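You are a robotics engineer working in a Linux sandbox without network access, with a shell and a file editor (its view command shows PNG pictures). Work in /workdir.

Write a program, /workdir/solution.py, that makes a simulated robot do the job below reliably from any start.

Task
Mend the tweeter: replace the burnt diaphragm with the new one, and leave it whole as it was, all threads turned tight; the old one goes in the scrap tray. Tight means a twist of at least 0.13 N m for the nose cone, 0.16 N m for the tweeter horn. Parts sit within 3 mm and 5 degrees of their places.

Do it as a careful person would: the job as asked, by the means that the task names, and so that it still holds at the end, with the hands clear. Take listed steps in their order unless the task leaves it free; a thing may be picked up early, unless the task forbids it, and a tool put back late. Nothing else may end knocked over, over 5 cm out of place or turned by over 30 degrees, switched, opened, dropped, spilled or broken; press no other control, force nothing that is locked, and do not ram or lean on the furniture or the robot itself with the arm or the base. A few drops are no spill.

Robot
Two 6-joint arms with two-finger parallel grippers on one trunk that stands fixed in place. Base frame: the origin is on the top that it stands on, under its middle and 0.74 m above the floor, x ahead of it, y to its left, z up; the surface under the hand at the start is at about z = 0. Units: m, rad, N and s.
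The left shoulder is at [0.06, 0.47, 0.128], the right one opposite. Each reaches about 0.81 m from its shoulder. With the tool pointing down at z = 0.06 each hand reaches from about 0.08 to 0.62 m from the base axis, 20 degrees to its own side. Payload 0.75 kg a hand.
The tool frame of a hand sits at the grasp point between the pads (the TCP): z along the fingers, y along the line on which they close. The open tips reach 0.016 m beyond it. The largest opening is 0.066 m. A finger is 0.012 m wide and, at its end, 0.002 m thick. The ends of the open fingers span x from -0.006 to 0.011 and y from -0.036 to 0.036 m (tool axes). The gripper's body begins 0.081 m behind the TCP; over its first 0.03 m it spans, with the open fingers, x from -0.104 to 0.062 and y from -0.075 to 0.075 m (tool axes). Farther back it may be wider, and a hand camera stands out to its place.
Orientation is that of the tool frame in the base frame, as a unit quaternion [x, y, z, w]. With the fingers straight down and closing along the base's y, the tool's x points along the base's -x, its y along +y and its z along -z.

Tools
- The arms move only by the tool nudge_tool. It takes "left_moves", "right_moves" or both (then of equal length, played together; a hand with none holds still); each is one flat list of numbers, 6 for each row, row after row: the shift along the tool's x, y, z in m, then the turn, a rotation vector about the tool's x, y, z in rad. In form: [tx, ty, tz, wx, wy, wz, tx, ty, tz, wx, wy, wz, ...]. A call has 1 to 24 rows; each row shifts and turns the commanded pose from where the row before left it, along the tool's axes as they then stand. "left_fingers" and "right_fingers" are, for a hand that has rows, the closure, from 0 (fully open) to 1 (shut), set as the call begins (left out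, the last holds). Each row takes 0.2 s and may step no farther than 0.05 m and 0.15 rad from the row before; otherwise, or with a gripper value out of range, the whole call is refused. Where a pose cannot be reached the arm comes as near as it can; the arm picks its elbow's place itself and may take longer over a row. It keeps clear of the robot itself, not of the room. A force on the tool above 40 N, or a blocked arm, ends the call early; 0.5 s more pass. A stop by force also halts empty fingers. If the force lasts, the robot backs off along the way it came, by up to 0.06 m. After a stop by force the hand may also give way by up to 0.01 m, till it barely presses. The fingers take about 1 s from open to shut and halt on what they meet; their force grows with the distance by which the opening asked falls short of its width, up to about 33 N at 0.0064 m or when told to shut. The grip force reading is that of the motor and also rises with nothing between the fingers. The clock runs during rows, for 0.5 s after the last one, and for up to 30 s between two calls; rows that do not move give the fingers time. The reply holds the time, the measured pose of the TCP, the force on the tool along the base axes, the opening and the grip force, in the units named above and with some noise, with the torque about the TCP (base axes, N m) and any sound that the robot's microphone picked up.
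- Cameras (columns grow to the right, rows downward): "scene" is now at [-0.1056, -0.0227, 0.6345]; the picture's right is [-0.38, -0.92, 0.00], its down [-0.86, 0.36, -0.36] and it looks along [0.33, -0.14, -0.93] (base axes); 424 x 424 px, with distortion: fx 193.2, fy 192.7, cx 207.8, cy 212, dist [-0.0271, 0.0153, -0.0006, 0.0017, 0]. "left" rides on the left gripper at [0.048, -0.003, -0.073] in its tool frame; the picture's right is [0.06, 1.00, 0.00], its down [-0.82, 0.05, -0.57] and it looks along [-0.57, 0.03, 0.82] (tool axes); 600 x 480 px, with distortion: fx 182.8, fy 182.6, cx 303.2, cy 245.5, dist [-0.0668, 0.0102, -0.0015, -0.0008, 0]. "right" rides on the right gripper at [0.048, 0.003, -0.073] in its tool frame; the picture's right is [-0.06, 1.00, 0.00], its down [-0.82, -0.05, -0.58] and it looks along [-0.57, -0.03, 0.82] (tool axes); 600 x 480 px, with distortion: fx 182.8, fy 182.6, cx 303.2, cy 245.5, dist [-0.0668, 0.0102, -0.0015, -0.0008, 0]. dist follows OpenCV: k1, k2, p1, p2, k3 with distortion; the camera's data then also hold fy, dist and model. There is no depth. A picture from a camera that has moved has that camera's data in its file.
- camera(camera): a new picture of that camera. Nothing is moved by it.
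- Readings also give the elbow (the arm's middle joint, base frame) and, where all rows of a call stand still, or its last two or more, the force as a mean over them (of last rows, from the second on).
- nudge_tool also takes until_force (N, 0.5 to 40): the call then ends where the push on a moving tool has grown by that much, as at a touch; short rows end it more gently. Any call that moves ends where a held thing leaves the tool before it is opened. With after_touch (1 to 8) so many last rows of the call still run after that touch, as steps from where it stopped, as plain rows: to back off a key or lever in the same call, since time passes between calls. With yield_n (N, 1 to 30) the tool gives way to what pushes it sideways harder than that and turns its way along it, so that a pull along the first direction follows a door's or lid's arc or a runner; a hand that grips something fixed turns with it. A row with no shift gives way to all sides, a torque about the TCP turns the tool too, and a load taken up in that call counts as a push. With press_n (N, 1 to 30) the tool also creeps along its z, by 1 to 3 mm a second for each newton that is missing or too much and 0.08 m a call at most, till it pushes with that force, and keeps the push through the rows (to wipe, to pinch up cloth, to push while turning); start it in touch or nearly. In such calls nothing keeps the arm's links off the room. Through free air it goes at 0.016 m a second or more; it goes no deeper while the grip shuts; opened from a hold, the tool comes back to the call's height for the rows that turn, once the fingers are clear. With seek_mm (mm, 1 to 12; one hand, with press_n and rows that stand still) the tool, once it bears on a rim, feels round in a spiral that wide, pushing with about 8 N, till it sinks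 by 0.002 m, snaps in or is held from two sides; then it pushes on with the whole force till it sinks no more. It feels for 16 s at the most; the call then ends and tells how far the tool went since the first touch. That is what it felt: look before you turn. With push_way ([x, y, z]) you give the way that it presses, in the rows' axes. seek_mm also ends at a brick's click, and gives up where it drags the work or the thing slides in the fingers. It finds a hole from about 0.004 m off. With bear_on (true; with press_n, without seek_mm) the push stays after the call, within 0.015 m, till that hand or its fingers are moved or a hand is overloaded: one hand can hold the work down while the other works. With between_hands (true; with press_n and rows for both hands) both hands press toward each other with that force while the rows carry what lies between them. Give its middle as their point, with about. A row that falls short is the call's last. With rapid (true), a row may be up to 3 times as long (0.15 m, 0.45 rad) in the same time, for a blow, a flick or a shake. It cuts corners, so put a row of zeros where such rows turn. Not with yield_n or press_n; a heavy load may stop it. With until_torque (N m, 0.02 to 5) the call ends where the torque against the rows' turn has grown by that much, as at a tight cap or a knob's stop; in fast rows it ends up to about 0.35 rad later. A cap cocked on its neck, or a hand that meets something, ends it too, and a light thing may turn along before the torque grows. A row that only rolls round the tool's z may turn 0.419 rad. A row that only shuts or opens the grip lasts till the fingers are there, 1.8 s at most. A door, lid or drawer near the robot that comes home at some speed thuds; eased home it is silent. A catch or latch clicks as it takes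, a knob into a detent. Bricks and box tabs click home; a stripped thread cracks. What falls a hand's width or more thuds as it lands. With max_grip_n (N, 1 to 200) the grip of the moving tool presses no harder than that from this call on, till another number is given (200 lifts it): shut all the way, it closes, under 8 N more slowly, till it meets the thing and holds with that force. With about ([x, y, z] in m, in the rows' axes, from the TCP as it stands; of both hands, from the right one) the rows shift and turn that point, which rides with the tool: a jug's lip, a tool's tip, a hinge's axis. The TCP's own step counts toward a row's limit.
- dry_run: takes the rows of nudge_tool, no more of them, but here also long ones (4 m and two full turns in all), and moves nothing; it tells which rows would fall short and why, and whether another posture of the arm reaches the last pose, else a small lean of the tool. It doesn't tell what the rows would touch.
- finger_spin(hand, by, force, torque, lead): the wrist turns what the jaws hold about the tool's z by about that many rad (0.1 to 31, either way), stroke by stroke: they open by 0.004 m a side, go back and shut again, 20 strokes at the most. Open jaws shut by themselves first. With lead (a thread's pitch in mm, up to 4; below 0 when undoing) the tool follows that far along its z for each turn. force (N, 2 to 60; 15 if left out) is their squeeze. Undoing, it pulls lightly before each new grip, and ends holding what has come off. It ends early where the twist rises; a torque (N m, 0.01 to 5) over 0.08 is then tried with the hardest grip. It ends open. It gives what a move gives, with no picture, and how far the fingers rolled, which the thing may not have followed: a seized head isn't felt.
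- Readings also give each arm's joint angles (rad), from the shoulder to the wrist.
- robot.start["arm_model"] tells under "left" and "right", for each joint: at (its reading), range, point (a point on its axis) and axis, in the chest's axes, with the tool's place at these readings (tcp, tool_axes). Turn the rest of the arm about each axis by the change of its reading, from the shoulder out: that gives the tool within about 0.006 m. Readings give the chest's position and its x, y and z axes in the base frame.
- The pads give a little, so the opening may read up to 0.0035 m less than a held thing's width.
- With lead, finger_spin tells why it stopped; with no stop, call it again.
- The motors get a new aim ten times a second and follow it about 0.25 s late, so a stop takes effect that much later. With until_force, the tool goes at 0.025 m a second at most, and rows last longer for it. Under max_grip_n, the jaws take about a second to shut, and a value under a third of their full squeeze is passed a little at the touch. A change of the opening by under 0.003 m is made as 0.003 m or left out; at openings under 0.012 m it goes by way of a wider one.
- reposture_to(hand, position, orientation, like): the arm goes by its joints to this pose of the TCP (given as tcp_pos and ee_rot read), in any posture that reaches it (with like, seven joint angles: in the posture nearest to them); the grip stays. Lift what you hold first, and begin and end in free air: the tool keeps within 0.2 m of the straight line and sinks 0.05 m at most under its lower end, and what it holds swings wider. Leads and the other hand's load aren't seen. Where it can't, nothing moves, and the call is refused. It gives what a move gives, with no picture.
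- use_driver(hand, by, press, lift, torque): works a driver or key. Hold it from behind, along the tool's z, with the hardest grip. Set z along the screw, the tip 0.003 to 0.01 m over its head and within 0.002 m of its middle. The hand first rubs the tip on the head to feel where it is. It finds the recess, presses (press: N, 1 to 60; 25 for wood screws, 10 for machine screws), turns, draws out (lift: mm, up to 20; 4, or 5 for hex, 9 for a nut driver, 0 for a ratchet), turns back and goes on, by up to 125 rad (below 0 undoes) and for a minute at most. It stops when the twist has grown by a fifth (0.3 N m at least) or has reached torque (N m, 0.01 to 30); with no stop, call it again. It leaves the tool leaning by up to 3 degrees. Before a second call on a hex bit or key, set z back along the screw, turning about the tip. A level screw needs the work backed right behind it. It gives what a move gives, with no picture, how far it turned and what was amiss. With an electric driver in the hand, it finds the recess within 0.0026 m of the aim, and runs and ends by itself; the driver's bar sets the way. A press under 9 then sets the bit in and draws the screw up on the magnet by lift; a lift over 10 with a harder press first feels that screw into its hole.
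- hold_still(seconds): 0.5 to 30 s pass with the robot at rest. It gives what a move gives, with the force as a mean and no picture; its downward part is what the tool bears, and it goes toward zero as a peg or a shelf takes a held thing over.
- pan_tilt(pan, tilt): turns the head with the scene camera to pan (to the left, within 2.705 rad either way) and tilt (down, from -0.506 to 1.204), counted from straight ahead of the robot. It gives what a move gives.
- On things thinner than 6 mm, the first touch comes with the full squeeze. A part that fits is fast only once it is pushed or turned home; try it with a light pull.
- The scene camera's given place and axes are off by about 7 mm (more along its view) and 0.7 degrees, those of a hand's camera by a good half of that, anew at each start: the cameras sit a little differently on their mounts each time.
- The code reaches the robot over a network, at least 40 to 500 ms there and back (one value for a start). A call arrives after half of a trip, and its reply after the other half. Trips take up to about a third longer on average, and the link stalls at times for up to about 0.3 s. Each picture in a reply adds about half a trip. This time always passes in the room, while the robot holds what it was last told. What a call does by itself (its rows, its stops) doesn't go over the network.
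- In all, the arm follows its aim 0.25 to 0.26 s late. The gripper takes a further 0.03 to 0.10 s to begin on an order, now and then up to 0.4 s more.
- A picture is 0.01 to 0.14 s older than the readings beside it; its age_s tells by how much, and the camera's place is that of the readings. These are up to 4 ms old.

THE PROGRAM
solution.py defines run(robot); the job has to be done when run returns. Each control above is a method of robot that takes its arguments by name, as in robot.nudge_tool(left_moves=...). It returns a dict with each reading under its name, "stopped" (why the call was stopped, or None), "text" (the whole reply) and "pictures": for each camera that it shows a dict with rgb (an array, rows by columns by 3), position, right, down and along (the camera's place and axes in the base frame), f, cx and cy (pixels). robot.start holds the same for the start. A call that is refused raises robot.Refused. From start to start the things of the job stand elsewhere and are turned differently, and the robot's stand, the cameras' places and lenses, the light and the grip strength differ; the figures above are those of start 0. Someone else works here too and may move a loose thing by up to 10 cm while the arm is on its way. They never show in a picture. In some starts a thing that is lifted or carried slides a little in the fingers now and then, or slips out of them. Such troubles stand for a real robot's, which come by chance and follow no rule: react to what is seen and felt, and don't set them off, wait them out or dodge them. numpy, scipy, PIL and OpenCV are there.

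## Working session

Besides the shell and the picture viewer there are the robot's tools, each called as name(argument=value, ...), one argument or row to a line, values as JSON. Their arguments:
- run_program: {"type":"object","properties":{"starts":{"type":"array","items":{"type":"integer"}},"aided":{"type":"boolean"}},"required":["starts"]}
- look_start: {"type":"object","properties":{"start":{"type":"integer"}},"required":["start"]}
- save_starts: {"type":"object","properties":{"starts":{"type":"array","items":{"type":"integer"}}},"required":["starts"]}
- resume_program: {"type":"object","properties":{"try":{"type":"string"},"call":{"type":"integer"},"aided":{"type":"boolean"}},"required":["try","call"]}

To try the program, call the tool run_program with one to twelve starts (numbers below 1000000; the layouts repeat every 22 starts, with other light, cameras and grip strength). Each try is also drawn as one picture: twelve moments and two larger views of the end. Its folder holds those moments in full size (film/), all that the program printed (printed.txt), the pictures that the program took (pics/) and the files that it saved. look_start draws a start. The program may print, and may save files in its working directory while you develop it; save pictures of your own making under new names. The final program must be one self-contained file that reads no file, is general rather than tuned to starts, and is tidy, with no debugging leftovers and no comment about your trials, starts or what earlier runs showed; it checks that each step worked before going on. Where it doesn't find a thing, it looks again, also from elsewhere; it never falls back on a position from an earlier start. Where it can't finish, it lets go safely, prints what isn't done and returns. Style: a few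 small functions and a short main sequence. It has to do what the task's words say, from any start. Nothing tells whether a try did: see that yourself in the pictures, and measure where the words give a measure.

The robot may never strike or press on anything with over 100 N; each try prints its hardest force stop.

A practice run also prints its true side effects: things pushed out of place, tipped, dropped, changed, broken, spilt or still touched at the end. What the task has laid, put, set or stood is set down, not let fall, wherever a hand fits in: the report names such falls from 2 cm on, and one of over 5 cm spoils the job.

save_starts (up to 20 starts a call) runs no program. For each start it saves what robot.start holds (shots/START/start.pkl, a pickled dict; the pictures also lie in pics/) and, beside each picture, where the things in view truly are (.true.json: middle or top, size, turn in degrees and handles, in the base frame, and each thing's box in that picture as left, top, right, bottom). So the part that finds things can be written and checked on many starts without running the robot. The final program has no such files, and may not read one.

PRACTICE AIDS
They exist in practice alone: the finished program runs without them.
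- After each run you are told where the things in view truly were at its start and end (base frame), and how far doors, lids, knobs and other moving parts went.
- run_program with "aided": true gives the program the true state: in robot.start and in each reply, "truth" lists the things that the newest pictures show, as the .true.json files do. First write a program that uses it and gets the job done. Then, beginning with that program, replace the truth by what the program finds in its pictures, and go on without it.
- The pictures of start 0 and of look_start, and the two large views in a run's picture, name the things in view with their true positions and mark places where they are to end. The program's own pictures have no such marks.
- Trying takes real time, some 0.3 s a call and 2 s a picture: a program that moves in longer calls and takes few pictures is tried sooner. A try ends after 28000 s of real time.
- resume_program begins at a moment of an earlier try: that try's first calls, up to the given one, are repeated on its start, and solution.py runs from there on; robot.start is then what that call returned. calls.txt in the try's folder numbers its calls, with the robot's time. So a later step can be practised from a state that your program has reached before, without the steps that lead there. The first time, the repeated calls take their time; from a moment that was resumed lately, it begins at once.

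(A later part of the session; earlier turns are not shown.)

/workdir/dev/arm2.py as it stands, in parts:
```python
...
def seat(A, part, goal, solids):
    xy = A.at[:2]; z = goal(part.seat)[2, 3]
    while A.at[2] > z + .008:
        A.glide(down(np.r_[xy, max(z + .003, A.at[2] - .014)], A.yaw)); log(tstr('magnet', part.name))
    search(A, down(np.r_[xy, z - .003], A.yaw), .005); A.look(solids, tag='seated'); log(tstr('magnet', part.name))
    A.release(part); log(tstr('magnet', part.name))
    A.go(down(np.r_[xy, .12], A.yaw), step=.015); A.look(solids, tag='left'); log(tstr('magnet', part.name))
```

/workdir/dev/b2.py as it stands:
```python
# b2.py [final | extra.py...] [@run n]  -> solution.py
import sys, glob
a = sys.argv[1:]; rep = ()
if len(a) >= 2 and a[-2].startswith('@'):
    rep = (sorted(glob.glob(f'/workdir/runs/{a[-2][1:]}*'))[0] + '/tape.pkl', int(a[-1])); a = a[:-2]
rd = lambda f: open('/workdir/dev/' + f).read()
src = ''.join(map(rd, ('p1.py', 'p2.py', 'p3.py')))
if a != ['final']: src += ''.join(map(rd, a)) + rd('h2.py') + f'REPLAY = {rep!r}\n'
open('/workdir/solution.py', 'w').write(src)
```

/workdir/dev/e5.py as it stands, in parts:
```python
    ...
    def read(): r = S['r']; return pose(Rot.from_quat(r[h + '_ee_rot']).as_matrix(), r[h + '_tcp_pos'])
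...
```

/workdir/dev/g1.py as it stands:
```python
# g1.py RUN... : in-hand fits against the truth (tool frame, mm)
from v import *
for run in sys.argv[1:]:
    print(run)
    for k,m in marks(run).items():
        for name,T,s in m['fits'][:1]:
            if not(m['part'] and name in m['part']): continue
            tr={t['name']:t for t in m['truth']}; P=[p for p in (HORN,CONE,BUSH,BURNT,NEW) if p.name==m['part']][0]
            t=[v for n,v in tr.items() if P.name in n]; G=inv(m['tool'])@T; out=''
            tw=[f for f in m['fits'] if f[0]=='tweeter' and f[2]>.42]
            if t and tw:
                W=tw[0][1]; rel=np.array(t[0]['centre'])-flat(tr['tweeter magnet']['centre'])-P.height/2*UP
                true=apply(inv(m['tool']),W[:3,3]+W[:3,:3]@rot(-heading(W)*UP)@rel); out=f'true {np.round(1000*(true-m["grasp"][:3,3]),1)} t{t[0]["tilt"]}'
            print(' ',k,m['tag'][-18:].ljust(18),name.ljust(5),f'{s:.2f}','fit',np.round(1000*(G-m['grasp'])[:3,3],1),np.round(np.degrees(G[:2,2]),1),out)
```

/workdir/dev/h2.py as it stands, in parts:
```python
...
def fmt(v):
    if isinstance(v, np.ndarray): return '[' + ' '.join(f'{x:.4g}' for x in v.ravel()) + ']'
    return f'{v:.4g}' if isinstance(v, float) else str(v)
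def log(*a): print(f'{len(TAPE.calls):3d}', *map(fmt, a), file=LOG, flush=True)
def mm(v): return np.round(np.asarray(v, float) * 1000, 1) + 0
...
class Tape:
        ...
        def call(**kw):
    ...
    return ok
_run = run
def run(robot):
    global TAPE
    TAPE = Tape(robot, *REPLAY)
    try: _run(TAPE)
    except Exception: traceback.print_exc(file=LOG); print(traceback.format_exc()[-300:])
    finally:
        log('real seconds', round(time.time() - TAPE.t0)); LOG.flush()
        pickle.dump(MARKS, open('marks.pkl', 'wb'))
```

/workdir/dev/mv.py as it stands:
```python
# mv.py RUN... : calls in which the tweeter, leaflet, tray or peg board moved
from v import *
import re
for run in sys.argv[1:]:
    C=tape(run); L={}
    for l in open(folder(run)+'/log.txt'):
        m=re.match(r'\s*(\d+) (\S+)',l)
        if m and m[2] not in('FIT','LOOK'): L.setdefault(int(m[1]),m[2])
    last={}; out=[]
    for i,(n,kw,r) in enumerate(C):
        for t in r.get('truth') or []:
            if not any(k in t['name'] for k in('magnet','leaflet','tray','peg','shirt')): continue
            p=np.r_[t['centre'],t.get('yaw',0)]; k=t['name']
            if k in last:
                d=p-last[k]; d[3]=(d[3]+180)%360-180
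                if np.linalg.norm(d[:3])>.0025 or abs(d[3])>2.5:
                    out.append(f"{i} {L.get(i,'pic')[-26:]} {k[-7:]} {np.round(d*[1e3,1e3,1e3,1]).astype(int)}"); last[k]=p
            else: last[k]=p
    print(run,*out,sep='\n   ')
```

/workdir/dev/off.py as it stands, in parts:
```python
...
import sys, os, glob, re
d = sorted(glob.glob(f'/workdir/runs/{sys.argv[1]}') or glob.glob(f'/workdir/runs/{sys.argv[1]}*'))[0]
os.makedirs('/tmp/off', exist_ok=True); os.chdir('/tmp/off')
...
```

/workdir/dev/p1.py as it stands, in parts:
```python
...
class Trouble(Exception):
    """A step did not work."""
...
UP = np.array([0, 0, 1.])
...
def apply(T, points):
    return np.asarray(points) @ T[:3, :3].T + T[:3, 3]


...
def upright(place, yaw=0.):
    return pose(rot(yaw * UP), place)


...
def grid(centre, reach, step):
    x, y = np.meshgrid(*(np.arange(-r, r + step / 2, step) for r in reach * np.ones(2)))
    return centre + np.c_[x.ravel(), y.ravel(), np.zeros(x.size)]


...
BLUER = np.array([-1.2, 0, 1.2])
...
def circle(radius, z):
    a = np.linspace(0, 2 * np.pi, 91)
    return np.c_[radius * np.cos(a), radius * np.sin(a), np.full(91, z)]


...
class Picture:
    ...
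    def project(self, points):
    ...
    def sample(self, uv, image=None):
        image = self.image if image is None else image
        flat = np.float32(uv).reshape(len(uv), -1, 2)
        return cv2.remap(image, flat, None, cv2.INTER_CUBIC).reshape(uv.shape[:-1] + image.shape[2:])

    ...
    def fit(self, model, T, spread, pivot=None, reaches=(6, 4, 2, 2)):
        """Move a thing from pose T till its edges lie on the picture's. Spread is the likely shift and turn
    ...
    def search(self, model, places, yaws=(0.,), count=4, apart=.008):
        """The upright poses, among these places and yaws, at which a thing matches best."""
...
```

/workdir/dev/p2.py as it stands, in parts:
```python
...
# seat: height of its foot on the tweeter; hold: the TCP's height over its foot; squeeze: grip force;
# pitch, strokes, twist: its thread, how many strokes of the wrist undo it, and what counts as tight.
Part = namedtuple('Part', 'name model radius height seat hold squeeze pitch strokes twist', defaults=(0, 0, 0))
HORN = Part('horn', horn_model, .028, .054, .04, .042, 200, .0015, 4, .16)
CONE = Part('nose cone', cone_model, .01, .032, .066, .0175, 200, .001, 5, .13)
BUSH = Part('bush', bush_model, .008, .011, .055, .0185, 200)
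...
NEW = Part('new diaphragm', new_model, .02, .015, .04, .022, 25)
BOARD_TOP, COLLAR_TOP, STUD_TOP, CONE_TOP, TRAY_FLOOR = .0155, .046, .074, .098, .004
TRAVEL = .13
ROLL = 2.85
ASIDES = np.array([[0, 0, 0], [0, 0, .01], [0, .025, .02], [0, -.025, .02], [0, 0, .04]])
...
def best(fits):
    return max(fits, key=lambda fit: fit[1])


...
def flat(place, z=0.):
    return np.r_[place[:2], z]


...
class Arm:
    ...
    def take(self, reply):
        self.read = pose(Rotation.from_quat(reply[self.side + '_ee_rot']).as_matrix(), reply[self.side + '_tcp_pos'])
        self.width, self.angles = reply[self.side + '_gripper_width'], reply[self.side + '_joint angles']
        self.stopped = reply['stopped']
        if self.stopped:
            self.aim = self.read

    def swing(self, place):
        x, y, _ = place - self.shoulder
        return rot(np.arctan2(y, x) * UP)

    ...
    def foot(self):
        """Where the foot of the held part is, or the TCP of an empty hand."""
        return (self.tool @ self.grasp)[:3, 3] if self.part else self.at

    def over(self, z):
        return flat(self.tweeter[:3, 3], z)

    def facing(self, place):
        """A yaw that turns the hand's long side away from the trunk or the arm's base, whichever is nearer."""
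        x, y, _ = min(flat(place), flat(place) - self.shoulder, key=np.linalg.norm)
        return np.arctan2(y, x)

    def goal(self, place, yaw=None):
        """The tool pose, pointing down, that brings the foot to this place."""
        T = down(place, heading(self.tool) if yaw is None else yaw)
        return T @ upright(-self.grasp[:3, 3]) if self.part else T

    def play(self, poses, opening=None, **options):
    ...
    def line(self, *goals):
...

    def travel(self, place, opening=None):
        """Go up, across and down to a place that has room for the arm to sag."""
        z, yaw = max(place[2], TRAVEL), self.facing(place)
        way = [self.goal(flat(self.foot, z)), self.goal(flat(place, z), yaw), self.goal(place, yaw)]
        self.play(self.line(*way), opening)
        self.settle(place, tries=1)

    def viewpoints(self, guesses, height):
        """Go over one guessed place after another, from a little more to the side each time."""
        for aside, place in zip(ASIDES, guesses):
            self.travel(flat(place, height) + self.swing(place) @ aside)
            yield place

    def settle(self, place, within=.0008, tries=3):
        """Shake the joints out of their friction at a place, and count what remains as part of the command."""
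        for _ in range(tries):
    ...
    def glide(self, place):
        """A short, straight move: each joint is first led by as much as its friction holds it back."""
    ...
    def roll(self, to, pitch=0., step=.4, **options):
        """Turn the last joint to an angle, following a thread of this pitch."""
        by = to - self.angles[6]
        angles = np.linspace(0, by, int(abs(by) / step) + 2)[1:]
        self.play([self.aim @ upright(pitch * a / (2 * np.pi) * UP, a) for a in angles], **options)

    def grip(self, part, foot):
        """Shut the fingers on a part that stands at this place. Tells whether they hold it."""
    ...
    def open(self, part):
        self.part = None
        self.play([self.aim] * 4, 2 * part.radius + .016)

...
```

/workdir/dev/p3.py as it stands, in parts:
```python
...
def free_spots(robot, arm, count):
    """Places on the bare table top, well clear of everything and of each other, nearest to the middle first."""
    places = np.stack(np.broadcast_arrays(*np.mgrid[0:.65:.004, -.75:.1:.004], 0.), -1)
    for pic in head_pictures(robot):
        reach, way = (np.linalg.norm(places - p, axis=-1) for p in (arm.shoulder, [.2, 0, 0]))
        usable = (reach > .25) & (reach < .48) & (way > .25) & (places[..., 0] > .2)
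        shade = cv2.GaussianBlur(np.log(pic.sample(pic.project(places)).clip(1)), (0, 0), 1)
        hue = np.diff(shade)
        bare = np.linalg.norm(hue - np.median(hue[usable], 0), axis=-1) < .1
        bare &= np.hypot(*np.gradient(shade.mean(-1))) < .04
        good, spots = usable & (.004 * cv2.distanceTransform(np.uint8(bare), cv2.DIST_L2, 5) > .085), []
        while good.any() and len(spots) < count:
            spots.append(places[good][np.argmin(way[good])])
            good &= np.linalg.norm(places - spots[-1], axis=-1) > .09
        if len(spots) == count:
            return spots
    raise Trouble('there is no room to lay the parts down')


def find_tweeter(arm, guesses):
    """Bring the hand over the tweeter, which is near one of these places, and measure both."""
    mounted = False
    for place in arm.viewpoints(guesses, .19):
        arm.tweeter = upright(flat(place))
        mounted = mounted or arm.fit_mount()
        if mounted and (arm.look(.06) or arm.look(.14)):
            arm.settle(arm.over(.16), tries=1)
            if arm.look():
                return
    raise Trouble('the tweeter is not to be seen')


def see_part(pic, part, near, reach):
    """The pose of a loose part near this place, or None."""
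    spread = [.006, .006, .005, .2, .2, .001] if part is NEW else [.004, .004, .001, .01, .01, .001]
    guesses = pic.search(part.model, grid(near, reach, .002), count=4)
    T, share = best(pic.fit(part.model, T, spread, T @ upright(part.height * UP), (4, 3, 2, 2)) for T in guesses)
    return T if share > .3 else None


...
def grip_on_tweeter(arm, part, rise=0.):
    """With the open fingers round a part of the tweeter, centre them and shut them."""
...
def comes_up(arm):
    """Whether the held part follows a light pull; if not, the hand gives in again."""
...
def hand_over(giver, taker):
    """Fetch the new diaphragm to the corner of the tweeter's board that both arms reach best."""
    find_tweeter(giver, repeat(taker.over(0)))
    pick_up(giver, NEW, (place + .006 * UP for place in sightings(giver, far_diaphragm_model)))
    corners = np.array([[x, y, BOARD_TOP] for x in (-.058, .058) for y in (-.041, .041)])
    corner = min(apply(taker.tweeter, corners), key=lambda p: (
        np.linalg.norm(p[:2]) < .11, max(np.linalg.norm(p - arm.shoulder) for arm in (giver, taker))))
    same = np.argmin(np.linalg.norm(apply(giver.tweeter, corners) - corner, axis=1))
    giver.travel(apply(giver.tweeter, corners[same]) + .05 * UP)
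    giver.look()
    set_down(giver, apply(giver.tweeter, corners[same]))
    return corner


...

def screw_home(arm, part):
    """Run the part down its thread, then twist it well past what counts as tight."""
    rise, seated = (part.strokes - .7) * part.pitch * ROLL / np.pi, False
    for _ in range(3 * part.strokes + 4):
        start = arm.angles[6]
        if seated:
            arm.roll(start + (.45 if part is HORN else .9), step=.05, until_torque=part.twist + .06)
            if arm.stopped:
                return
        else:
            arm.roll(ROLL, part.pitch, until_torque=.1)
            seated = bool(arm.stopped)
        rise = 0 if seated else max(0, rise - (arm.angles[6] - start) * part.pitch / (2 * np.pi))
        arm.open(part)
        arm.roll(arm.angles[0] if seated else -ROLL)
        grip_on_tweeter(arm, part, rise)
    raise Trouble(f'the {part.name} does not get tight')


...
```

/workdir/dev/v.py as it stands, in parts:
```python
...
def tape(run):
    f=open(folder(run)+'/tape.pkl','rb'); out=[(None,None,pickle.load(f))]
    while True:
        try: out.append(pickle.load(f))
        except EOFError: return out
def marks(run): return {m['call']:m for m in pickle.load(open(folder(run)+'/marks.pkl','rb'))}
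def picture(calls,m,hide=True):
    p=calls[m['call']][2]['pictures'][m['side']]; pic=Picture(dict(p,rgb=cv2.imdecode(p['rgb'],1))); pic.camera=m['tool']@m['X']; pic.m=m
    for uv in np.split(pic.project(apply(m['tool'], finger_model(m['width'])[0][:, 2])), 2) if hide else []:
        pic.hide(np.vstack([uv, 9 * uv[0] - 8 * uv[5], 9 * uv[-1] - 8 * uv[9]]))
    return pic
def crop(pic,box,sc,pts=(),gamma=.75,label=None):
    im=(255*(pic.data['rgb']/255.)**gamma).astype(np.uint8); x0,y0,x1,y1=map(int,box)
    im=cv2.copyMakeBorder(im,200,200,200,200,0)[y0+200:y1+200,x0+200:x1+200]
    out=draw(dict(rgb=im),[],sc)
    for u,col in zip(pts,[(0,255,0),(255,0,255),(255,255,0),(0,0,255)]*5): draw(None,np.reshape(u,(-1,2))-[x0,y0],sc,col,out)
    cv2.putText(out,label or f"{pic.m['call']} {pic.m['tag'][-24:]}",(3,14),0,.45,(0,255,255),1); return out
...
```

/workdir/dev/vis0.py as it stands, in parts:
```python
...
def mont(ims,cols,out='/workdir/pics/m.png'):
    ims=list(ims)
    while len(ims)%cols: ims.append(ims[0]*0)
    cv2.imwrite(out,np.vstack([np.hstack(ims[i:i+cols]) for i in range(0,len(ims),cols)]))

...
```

View /workdir/pics/m.png

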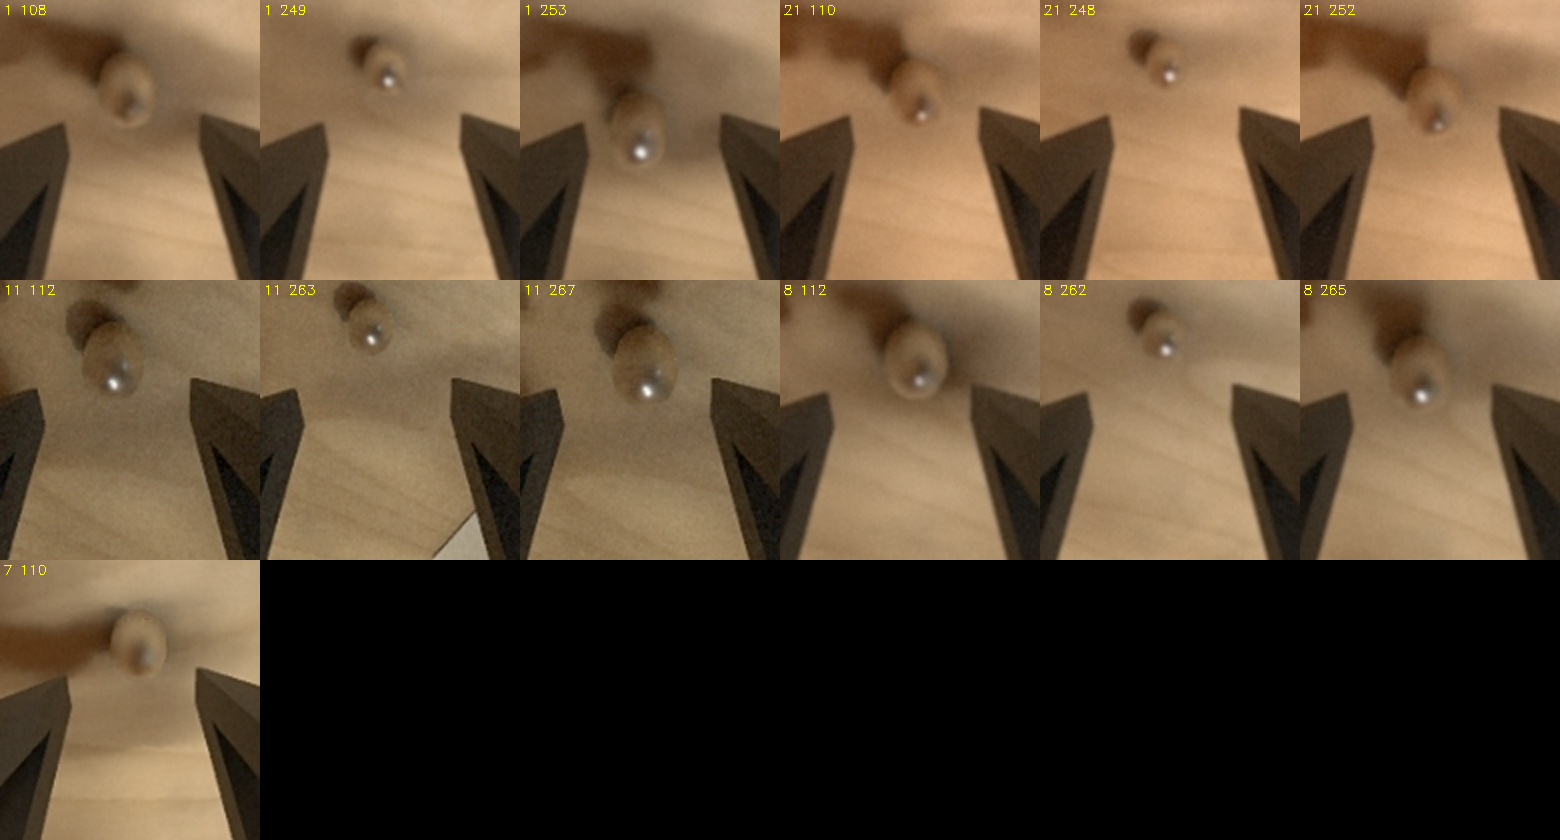

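```bash
cd /workdir/dev; cat > t11.py <<'E'
from v import *
def dome(pic, places):
    blue = cv2.GaussianBlur(np.log(pic.image) @ BLUER, (0, 0), 1.2)
    uv = pic.project(places[:, None] + np.r_[[[0, 0, .03]], circle(.013, .03)[:90:9]])
    shade = pic.sample(uv, blue)
    shade -= np.median(shade)
    score = (shade[:, 0] - 1.5*abs(shade[:, 1:].clip(0)).max(1)) * pic.sample(uv[:, 0], pic.clear)
    i=np.argmax(score); far=np.linalg.norm(places-places[i],axis=1)>.015
    return places[i], score[i], score[far].max(), places[far][np.argmax(score[far])]
for run in ('021_start1','021_start21','021_start11','021_start8','021_start7'):
    C,M=tape(run),marks(run)
    k0=[k for k,m in M.items() if m['tag']=='set_down' and m['part']=='nose cone'][0]; foot=(M[k0]['tool']@M[k0]['grasp'])[:3,3]
    for k in [k0+3]+[k for k,m in M.items() if m['fits'] and m['fits'][0][0]=='cone' and not m['part']][:2]:
        pic=picture(C,M[k]); p,s,s2,p2=dome(pic,grid(foot,.14,.001))
        print(run[9:],k,np.round(1000*(p-foot)[:2]),'%.3f next %.3f'%(s,s2),np.round(1000*(p2-foot)[:2]))
E
python3 t11.py
```

```text
Traceback (most recent call last):
  File "/workdir/dev/t11.py", line 14, in <module>
    pic=picture(C,M[k]); p,s,s2,p2=dome(pic,grid(foot,.14,.001))
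                                   ~~~~^^^^^^^^^^^^^^^^^^^^^^^^^
  File "/workdir/dev/t11.py", line 5, in dome
    shade = pic.sample(uv, blue)
  File "<string>", line 173, in sample
cv2.error: OpenCV(4.12.0) /io/opencv/modules/imgproc/src/imgwarp.cpp:1713: error: (-215:Assertion failed) dst.cols < SHRT_MAX && dst.rows < SHRT_MAX && src.cols < SHRT_MAX && src.rows < SHRT_MAX in function 'remap'
```

```bash
cd /workdir/dev; sed -i 's/.14,.001/.14,.0016/' t11.py; python3 t11.py
```

```text
1 108 [-70.  22.] 0.213 next 0.153 [-86. 103.]
1 249 [-2.  1.] 0.176 next 0.166 [-78.   4.]
1 253 [-2.  1.] 0.306 next 0.207 [-78.   4.]
21 110 [-78.   6.] 0.164 next 0.162 [-66.  22.]
21 248 [-95.  -2.] 0.194 next 0.187 [-2.  1.]
21 252 [-66.  44.] 0.187 next 0.181 [-66.  22.]
11 112 [-1. -1.] 0.261 next 0.152 [-71.  18.]
11 263 [-66.  33.] 0.197 next 0.149 [-66.  15.]
11 267 [-1. -1.] 0.234 next 0.122 [-62. 111.]
8 112 [-2.  2.] 0.170 next 0.140 [-73.  20.]
8 262 [-2.  2.] 0.212 next 0.125 [-70.  15.]
8 265 [-2.  1.] 0.272 next 0.167 [-71.  18.]
7 110 [-68.  23.] 0.163 next 0.064 [-2.  4.]
```

```bash
cd /workdir/dev; sed -i 's/circle(.013, .03)\[:90:9\]\]/circle(.011, .03)[:90:9], circle(.018,.03)[:90:5]]/; s/1.5\*abs/2*abs/' t11.py; python3 t11.py
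```

```text
1 108 [-70.  20.] 0.028 next 0.014 [-6.  4.]
1 249 [-1.  1.] 0.155 next 0.003 [127.  54.]
1 253 [-2.  1.] 0.311 next 0.013 [  55. -126.]
21 110 [-1.  1.] 0.092 next 0.002 [  66. -140.]
21 248 [-2.  1.] 0.132 next -0.000 [-140. -140.]
21 252 [-2.  1.] 0.082 next 0.010 [  54. -127.]
11 112 [-1. -1.] 0.210 next 0.018 [-71.  39.]
11 263 [-1. -1.] 0.111 next 0.004 [  46. -140.]
11 267 [-1. -1.] 0.192 next 0.025 [-62. 137.]
8 112 [-1.  2.] 0.145 next 0.102 [-87.  97.]
8 262 [-2.  2.] 0.182 next 0.007 [-111.  127.]
8 265 [-2.  1.] 0.245 next 0.009 [105.  36.]
7 110 [135.  -1.] 0.003 next 0.000 [-30. 129.]
```

```bash
cd /workdir/dev
cat > sub.py <<'E'
import re
def sub(f,a,b):
    s=open('/workdir/dev/'+f).read(); assert s.count(a)==1,(f,a,s.count(a)); open('/workdir/dev/'+f,'w').write(s.replace(a,b))
def func(f,name,new):
    "replace the function or method of this name"
    s=open('/workdir/dev/'+f).read(); m=re.search(r'^( *)def %s\(.*?(?=\n+\1(?:def |@|class |# )|\n\n\n|\Z)'%name,s,re.S|re.M); assert m,name
    open('/workdir/dev/'+f,'w').write(s[:m.start()]+new.strip('\n')+('\n' if m.end()==len(s) else '')+s[m.end():])
E
python3 - <<'E'
from sub import *
sub('p2.py',"""        self.stopped = reply['stopped']
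        if self.stopped:
            self.aim = self.read
""","""        self.stopped, self.twist = reply['stopped'], -reply[self.side + '_wrist_torque'][2] * self.read[2, 2]
        if self.stopped or 'out of reach' in reply['text']:
            self.aim = self.read
""")
func('p2.py','travel','''
    def travel(self, place, opening=None):
        """Go up, across and down to a place that has room for the arm to sag, keeping to the front of the table."""
        start, end = flat(self.foot, max(self.foot[2], TRAVEL)), flat(place, max(place[2], TRAVEL))
        inner, outer = sorted((start, end), key=lambda p: p[0])
        way = [start, np.r_[LANE, outer[1:]], end, place] if inner[0] < LANE < outer[0] else [start, end, place]
        self.play(self.line(self.goal(start), *(self.goal(p, self.facing(p)) for p in way[1:])), opening)
        self.settle(place, tries=1)
        if np.linalg.norm(self.foot - place) > .03:
            raise Trouble(f'the {self.side} hand does not get where it has to go')
''')
func('p2.py','viewpoints','''
    def viewpoints(self, guesses, height):
        """Go over one guessed place after another, as near as is easy, from a little more to the side each time."""
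        for aside, place in zip(ASIDES, guesses):
            short = max(np.linalg.norm(flat(place) - self.shoulder) - .5, 0)
            self.travel(flat(place, height) + self.swing(place) @ (aside - [short, 0, 0]))
            yield place
''')
sub('p2.py',"TRAVEL = .13\n","TRAVEL, LANE = .13, .26\n")
sub('p2.py',"# pitch, strokes, twist: its thread, how many strokes of the wrist undo it, and what counts as tight.","# pitch, turns, twist: its thread and what counts as tight.")
sub('p2.py',"pitch strokes twist'","pitch turns twist'")
sub('p2.py',".0015, 4, .16)",".0015, 3, .16)")
sub('p2.py',".001, 5, .13)",".001, 4, .13)")
sub('p3.py',"""        good, spots = usable & (.004 * cv2.distanceTransform(np.uint8(bare), cv2.DIST_L2, 5) > .085), []
        while good.any() and len(spots) < count:
            spots.append(places[good][np.argmin(way[good])])
            good &= np.linalg.norm(places - spots[-1], axis=-1) > .09
""","""        room = .004 * cv2.distanceTransform(np.uint8(bare), cv2.DIST_L2, 5)
        good, spots = usable & (room > .085), []
        while good.any() and len(spots) < count:
            spots.append(places[good][np.argmax((np.minimum(room, .14) - way / 5)[good])])
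            good &= np.linalg.norm(places - spots[-1], axis=-1) > .08
""")
sub('p3.py',"Places on the bare table top, well clear of everything and of each other, nearest to the middle first.","Places on the bare table top, well clear of everything and of each other.")
sub('p3.py',"""            arm.settle(arm.over(.16), tries=1)
""","""            arm.settle(flat(arm.at, .16), tries=1)
""")
func('p3.py','see_part','''
def see_dome(pic, places):
    """The place at which the polished cone shows its grey top against the wood that it mirrors, or None."""
    uv = pic.project(places[:, None] + np.r_[[.03 * UP], circle(.011, .03)[:90:9], circle(.018, .03)[:90:5]])
    grey = pic.sample(uv, cv2.GaussianBlur(np.log(pic.image) @ BLUER, (0, 0), 1.2))
    grey -= np.median(grey)
    score = (grey[:, 0] - 2 * grey[:, 1:].max(1).clip(0)) * pic.sample(uv[:, 0], pic.clear)
    return places[np.argmax(score)] if score.max() > .05 else None


def see_part(pic, part, near, reach):
    """Where the foot of a loose part stands near this place, or None."""
    places = grid(near, reach, .002)
    if part is CONE:
        return see_dome(pic, places)
    spread = [.006, .006, .005, .2, .2, .001] if part is NEW else [.004, .004, .0005, .01, .01, .001]
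    guesses = pic.search(part.model, places)
    T, share = best(pic.fit(part.model, T, spread, T @ upright(part.height * UP), (4, 3, 2, 2)) for T in guesses)
    return apply(T, part.height / 2 * UP) - part.height / 2 * UP if share > .3 else None
''')
func('p3.py','pick_up','''
def grip_loose(arm, part, place):
    """Centre a loose part by shutting the fingers on it from two sides. Tells whether they hold it."""
    for turn in -np.sign(arm.angles[6]) * np.pi / 2, 0:
        if np.linalg.norm(arm.at - place - part.hold * UP) > .0015:
            arm.settle(place + part.hold * UP, .0012, 2)
        if not arm.grip(part, place):
            return False
        if turn:
            place = flat(arm.foot, place[2])
            arm.open(part)
            arm.roll(arm.angles[6] + turn)
    return True


def pick_up(arm, part, guesses):
    """Take a loose part that stands at or near one of these places."""
    arm.open(part)
    for near in arm.viewpoints(guesses, part.height + .08):
        pic = arm.picture()
        place = see_part(pic, part, near, .04 if part is NEW else .02)
        place = see_part(pic, part, near, .14) if place is None else place
        if place is None:
            continue
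        arm.settle(place + (part.height + .026) * UP)
        if part is not CONE:
            place = see_part(arm.picture(), part, place, .008)
        if place is None:
            continue
        arm.glide(place + part.hold * UP)
        if grip_loose(arm, part, place):
            arm.picture()
            arm.glide(arm.foot + .02 * UP)
            return
        arm.open(part)
    raise Trouble(f'the {part.name} could not be picked up')
''')
func('p3.py','unscrew','''
def regrip(arm, part, angle, turns):
    """Take the part anew, with the wrist at this angle and the part so many turns from its seat."""
    arm.open(part)
    arm.roll(angle)
    grip_on_tweeter(arm, part, np.clip(turns, 0, part.turns) * part.pitch)


def unscrew(arm, part):
    for turns in np.arange(1, 12) * ROLL / np.pi:
        if turns < part.turns:
            arm.roll(-ROLL, part.pitch)
        else:
            arm.roll(-ROLL, part.pitch, until_torque=.2)
            if comes_up(arm):
                return
        regrip(arm, part, ROLL, turns)
    raise Trouble(f'the {part.name} does not come off')
''')
func('p3.py','screw_home','''
def run_down(arm, part):
    """Screw the part down till it meets its seat. Gives the twist that the wrist reads while the thread runs free."""
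    turns, free = part.turns, []
    for _ in range(part.turns + 5):
        start, near = arm.angles[6], turns < .5
        arm.roll(ROLL, part.pitch, .08 if near else .4, until_torque=.1)
        turns -= (arm.angles[6] - start) / (2 * np.pi)
        if arm.stopped and near and free:
            return np.mean(free)
        if not arm.stopped:
            free.append(arm.twist)
        regrip(arm, part, -ROLL, turns)
    raise Trouble(f'the {part.name} does not run down its thread')


def tighten(arm, part, free):
    """Turn the part on in small steps till it bears well more than the twist that counts as tight."""
    for _ in range(4):
        regrip(arm, part, arm.angles[0], 0)
        for _ in range(9 if part is CONE else 5):
            arm.roll(arm.angles[6] + .1)
            if arm.twist > free + part.twist + .04:
                return
    raise Trouble(f'the {part.name} does not get tight')
''')
sub('p3.py',"        screw_home(arm, part)\n","        tighten(arm, part, run_down(arm, part))\n")
sub('h2.py',"""print(traceback.format_exc()[-300:])
""","""print(str(sys.exc_info()[1])[:90]); aftermath()
""")
sub('h2.py',"_run = run\n","""def aftermath():
    if TAPE.robot is None: return
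    TAPE.hold_still(seconds=2)
    for c in ('scene', 'right', 'left'): TAPE.camera(camera=c)
    log('AFTER', *[f"{t['name']} {fmt(mm(t['centre']))} t{t.get('tilt')};" for t in TAPE.truth if any(k in t['name'] for k in ('horn', 'cone', 'bush', 'diaph', 'magnet'))])
_run = run
""")
E
python3 - <<'E'
from v import *
ims=[]
for run in ('021_start1','021_start21','021_start11','021_start8','021_start7','021_start10'):
    C=tape(run); p=[c[2] for c in C if c[0]=='camera'][0]['pictures']['scene']; d=dict(p,rgb=cv2.imdecode(p['rgb'],1))
    class R:
        def pan_tilt(s,**k): pass
        def camera(s,**k): return {'pictures':{'scene':d}}
    class A: shoulder=np.array([.06,-.47,0])
    sp=free_spots(R(),A,3); pic=Picture(d); lf=[t for t in C[0][2]['truth'] if 'leaflet' in t['name']]
    print(run,np.round(sp,3)[:,:2].tolist(),lf and lf[0]['centre'][1]-.21)
    im=crop(pic,(100,40,424,320),1.5,[pic.project(np.vstack([circle(.02,0)[::6]+s for s in sp]))],label=run); ims.append(im)
mont(ims,3)
E
```

```text
021_start1 [[0.356, -0.398], [0.312, -0.466], [0.436, -0.418]] -0.23199999999999998
021_start21 [[0.384, -0.41], [0.464, -0.43], [0.352, -0.486]] []
021_start11 [[0.336, -0.302], [0.416, -0.318], [0.304, -0.378]] -0.148
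021_start8 [[0.372, -0.33], [0.336, -0.406], [0.452, -0.346]] -0.16599999999999998
021_start7 [[0.316, -0.51], [0.388, -0.546], [0.296, -0.59]] -0.32999999999999996
021_start10 [[0.312, -0.442], [0.392, -0.454], [0.472, -0.466]] -0.279
```

View /workdir/pics/m.png

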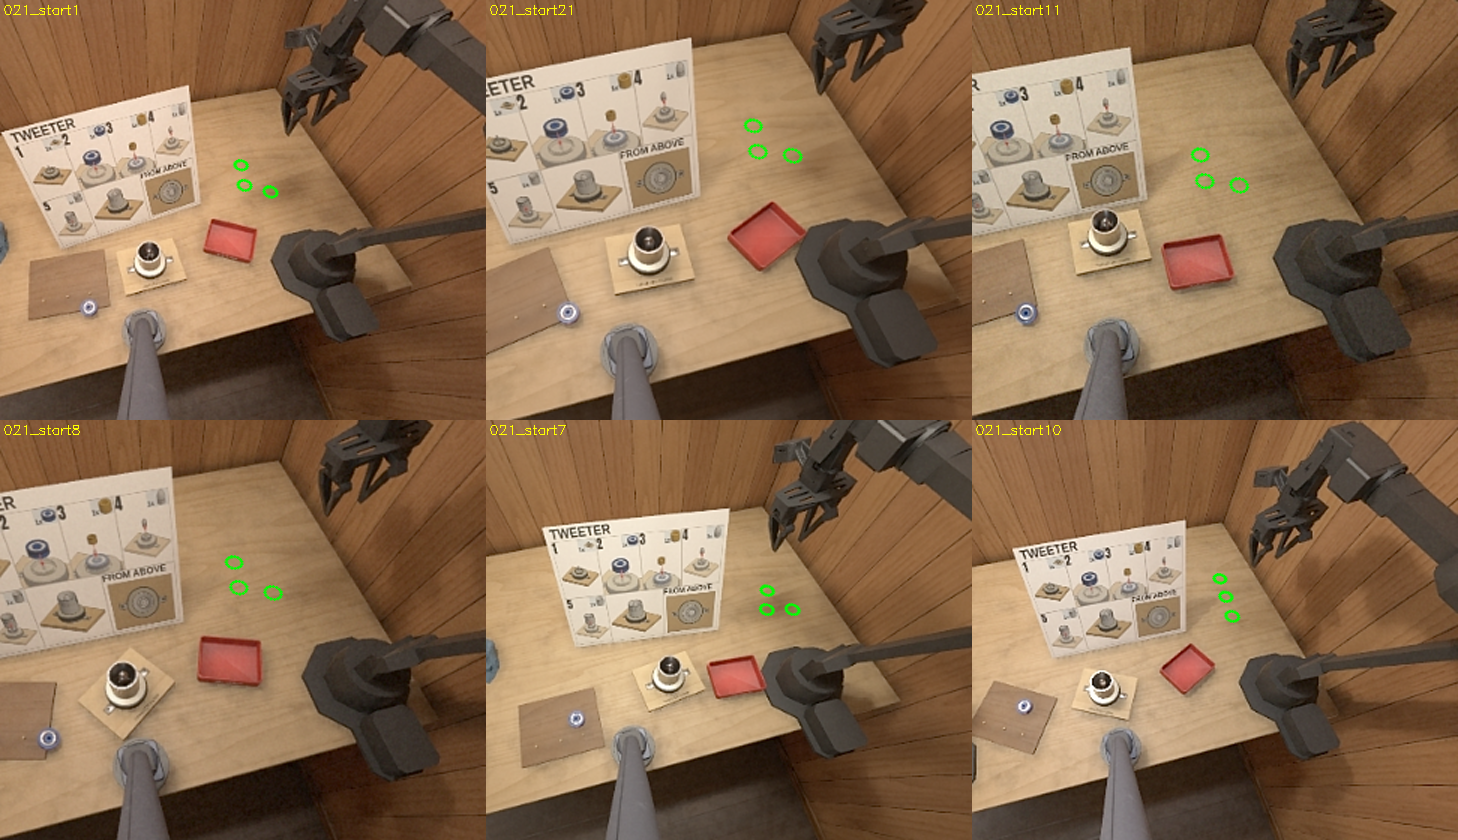

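```bash
cd /workdir/dev; python3 - <<'E'
from sub import *
sub('p3.py',"[.004, .004, .0005, .01, .01, .001]","[.004, .004, .0001, .01, .01, .001]")
sub('p3.py',"for x in (-.058, .058) for y in (-.041, .041)","for x in (-.066, .066) for y in (-.048, .048)")
func('p3.py','grip_loose','''
def grip_loose(arm, part, place):
    """Shut the fingers on a part at this place; on the cone from two sides, to centre it. Tells whether they hold it."""
    for turn in [-np.sign(arm.angles[6]) * np.pi / 2] * (part is CONE) + [0]:
        if np.linalg.norm(arm.at - place - part.hold * UP) > .0015:
            arm.settle(place + part.hold * UP, .0012, 2)
        if not arm.grip(part, place):
            return False
        if turn:
            place = flat(arm.foot, place[2])
            arm.open(part)
            arm.roll(arm.angles[6] + turn)
    return True
''')
E
cat > r.py <<'E'
# r.py RUN-prefix : one line per start
import sys,glob,re
for d in sorted(glob.glob(f'/workdir/runs/{sys.argv[1]}*'),key=lambda d:int(d.split('start')[1])):
    L=open(d+'/log.txt').read().split('\n')
    notes=sorted({re.sub(r'[\d.]+','N',l.split('NOTE ')[1])[:60] for l in L if 'NOTE' in l and 'torque grew' not in l})
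    bad=sum('LOOK' in l and ' False ' in l for l in L)
    last=[l for l in L if re.match(r'\s*\d+ [a-z_/]+ t\d',l)][-1]
    print(d.split('/')[-1],' '.join(last.split()[:3]),'badlooks',bad,'stirs',sum('enter/stir' in l for l in L),notes or '',*[l[:400] for l in L if 'AFTER' in l or 'Error' in l or 'Trouble:' in l],sep=' ')
E
cd ..; python3 dev/b2.py
```

```text
(no output)
```

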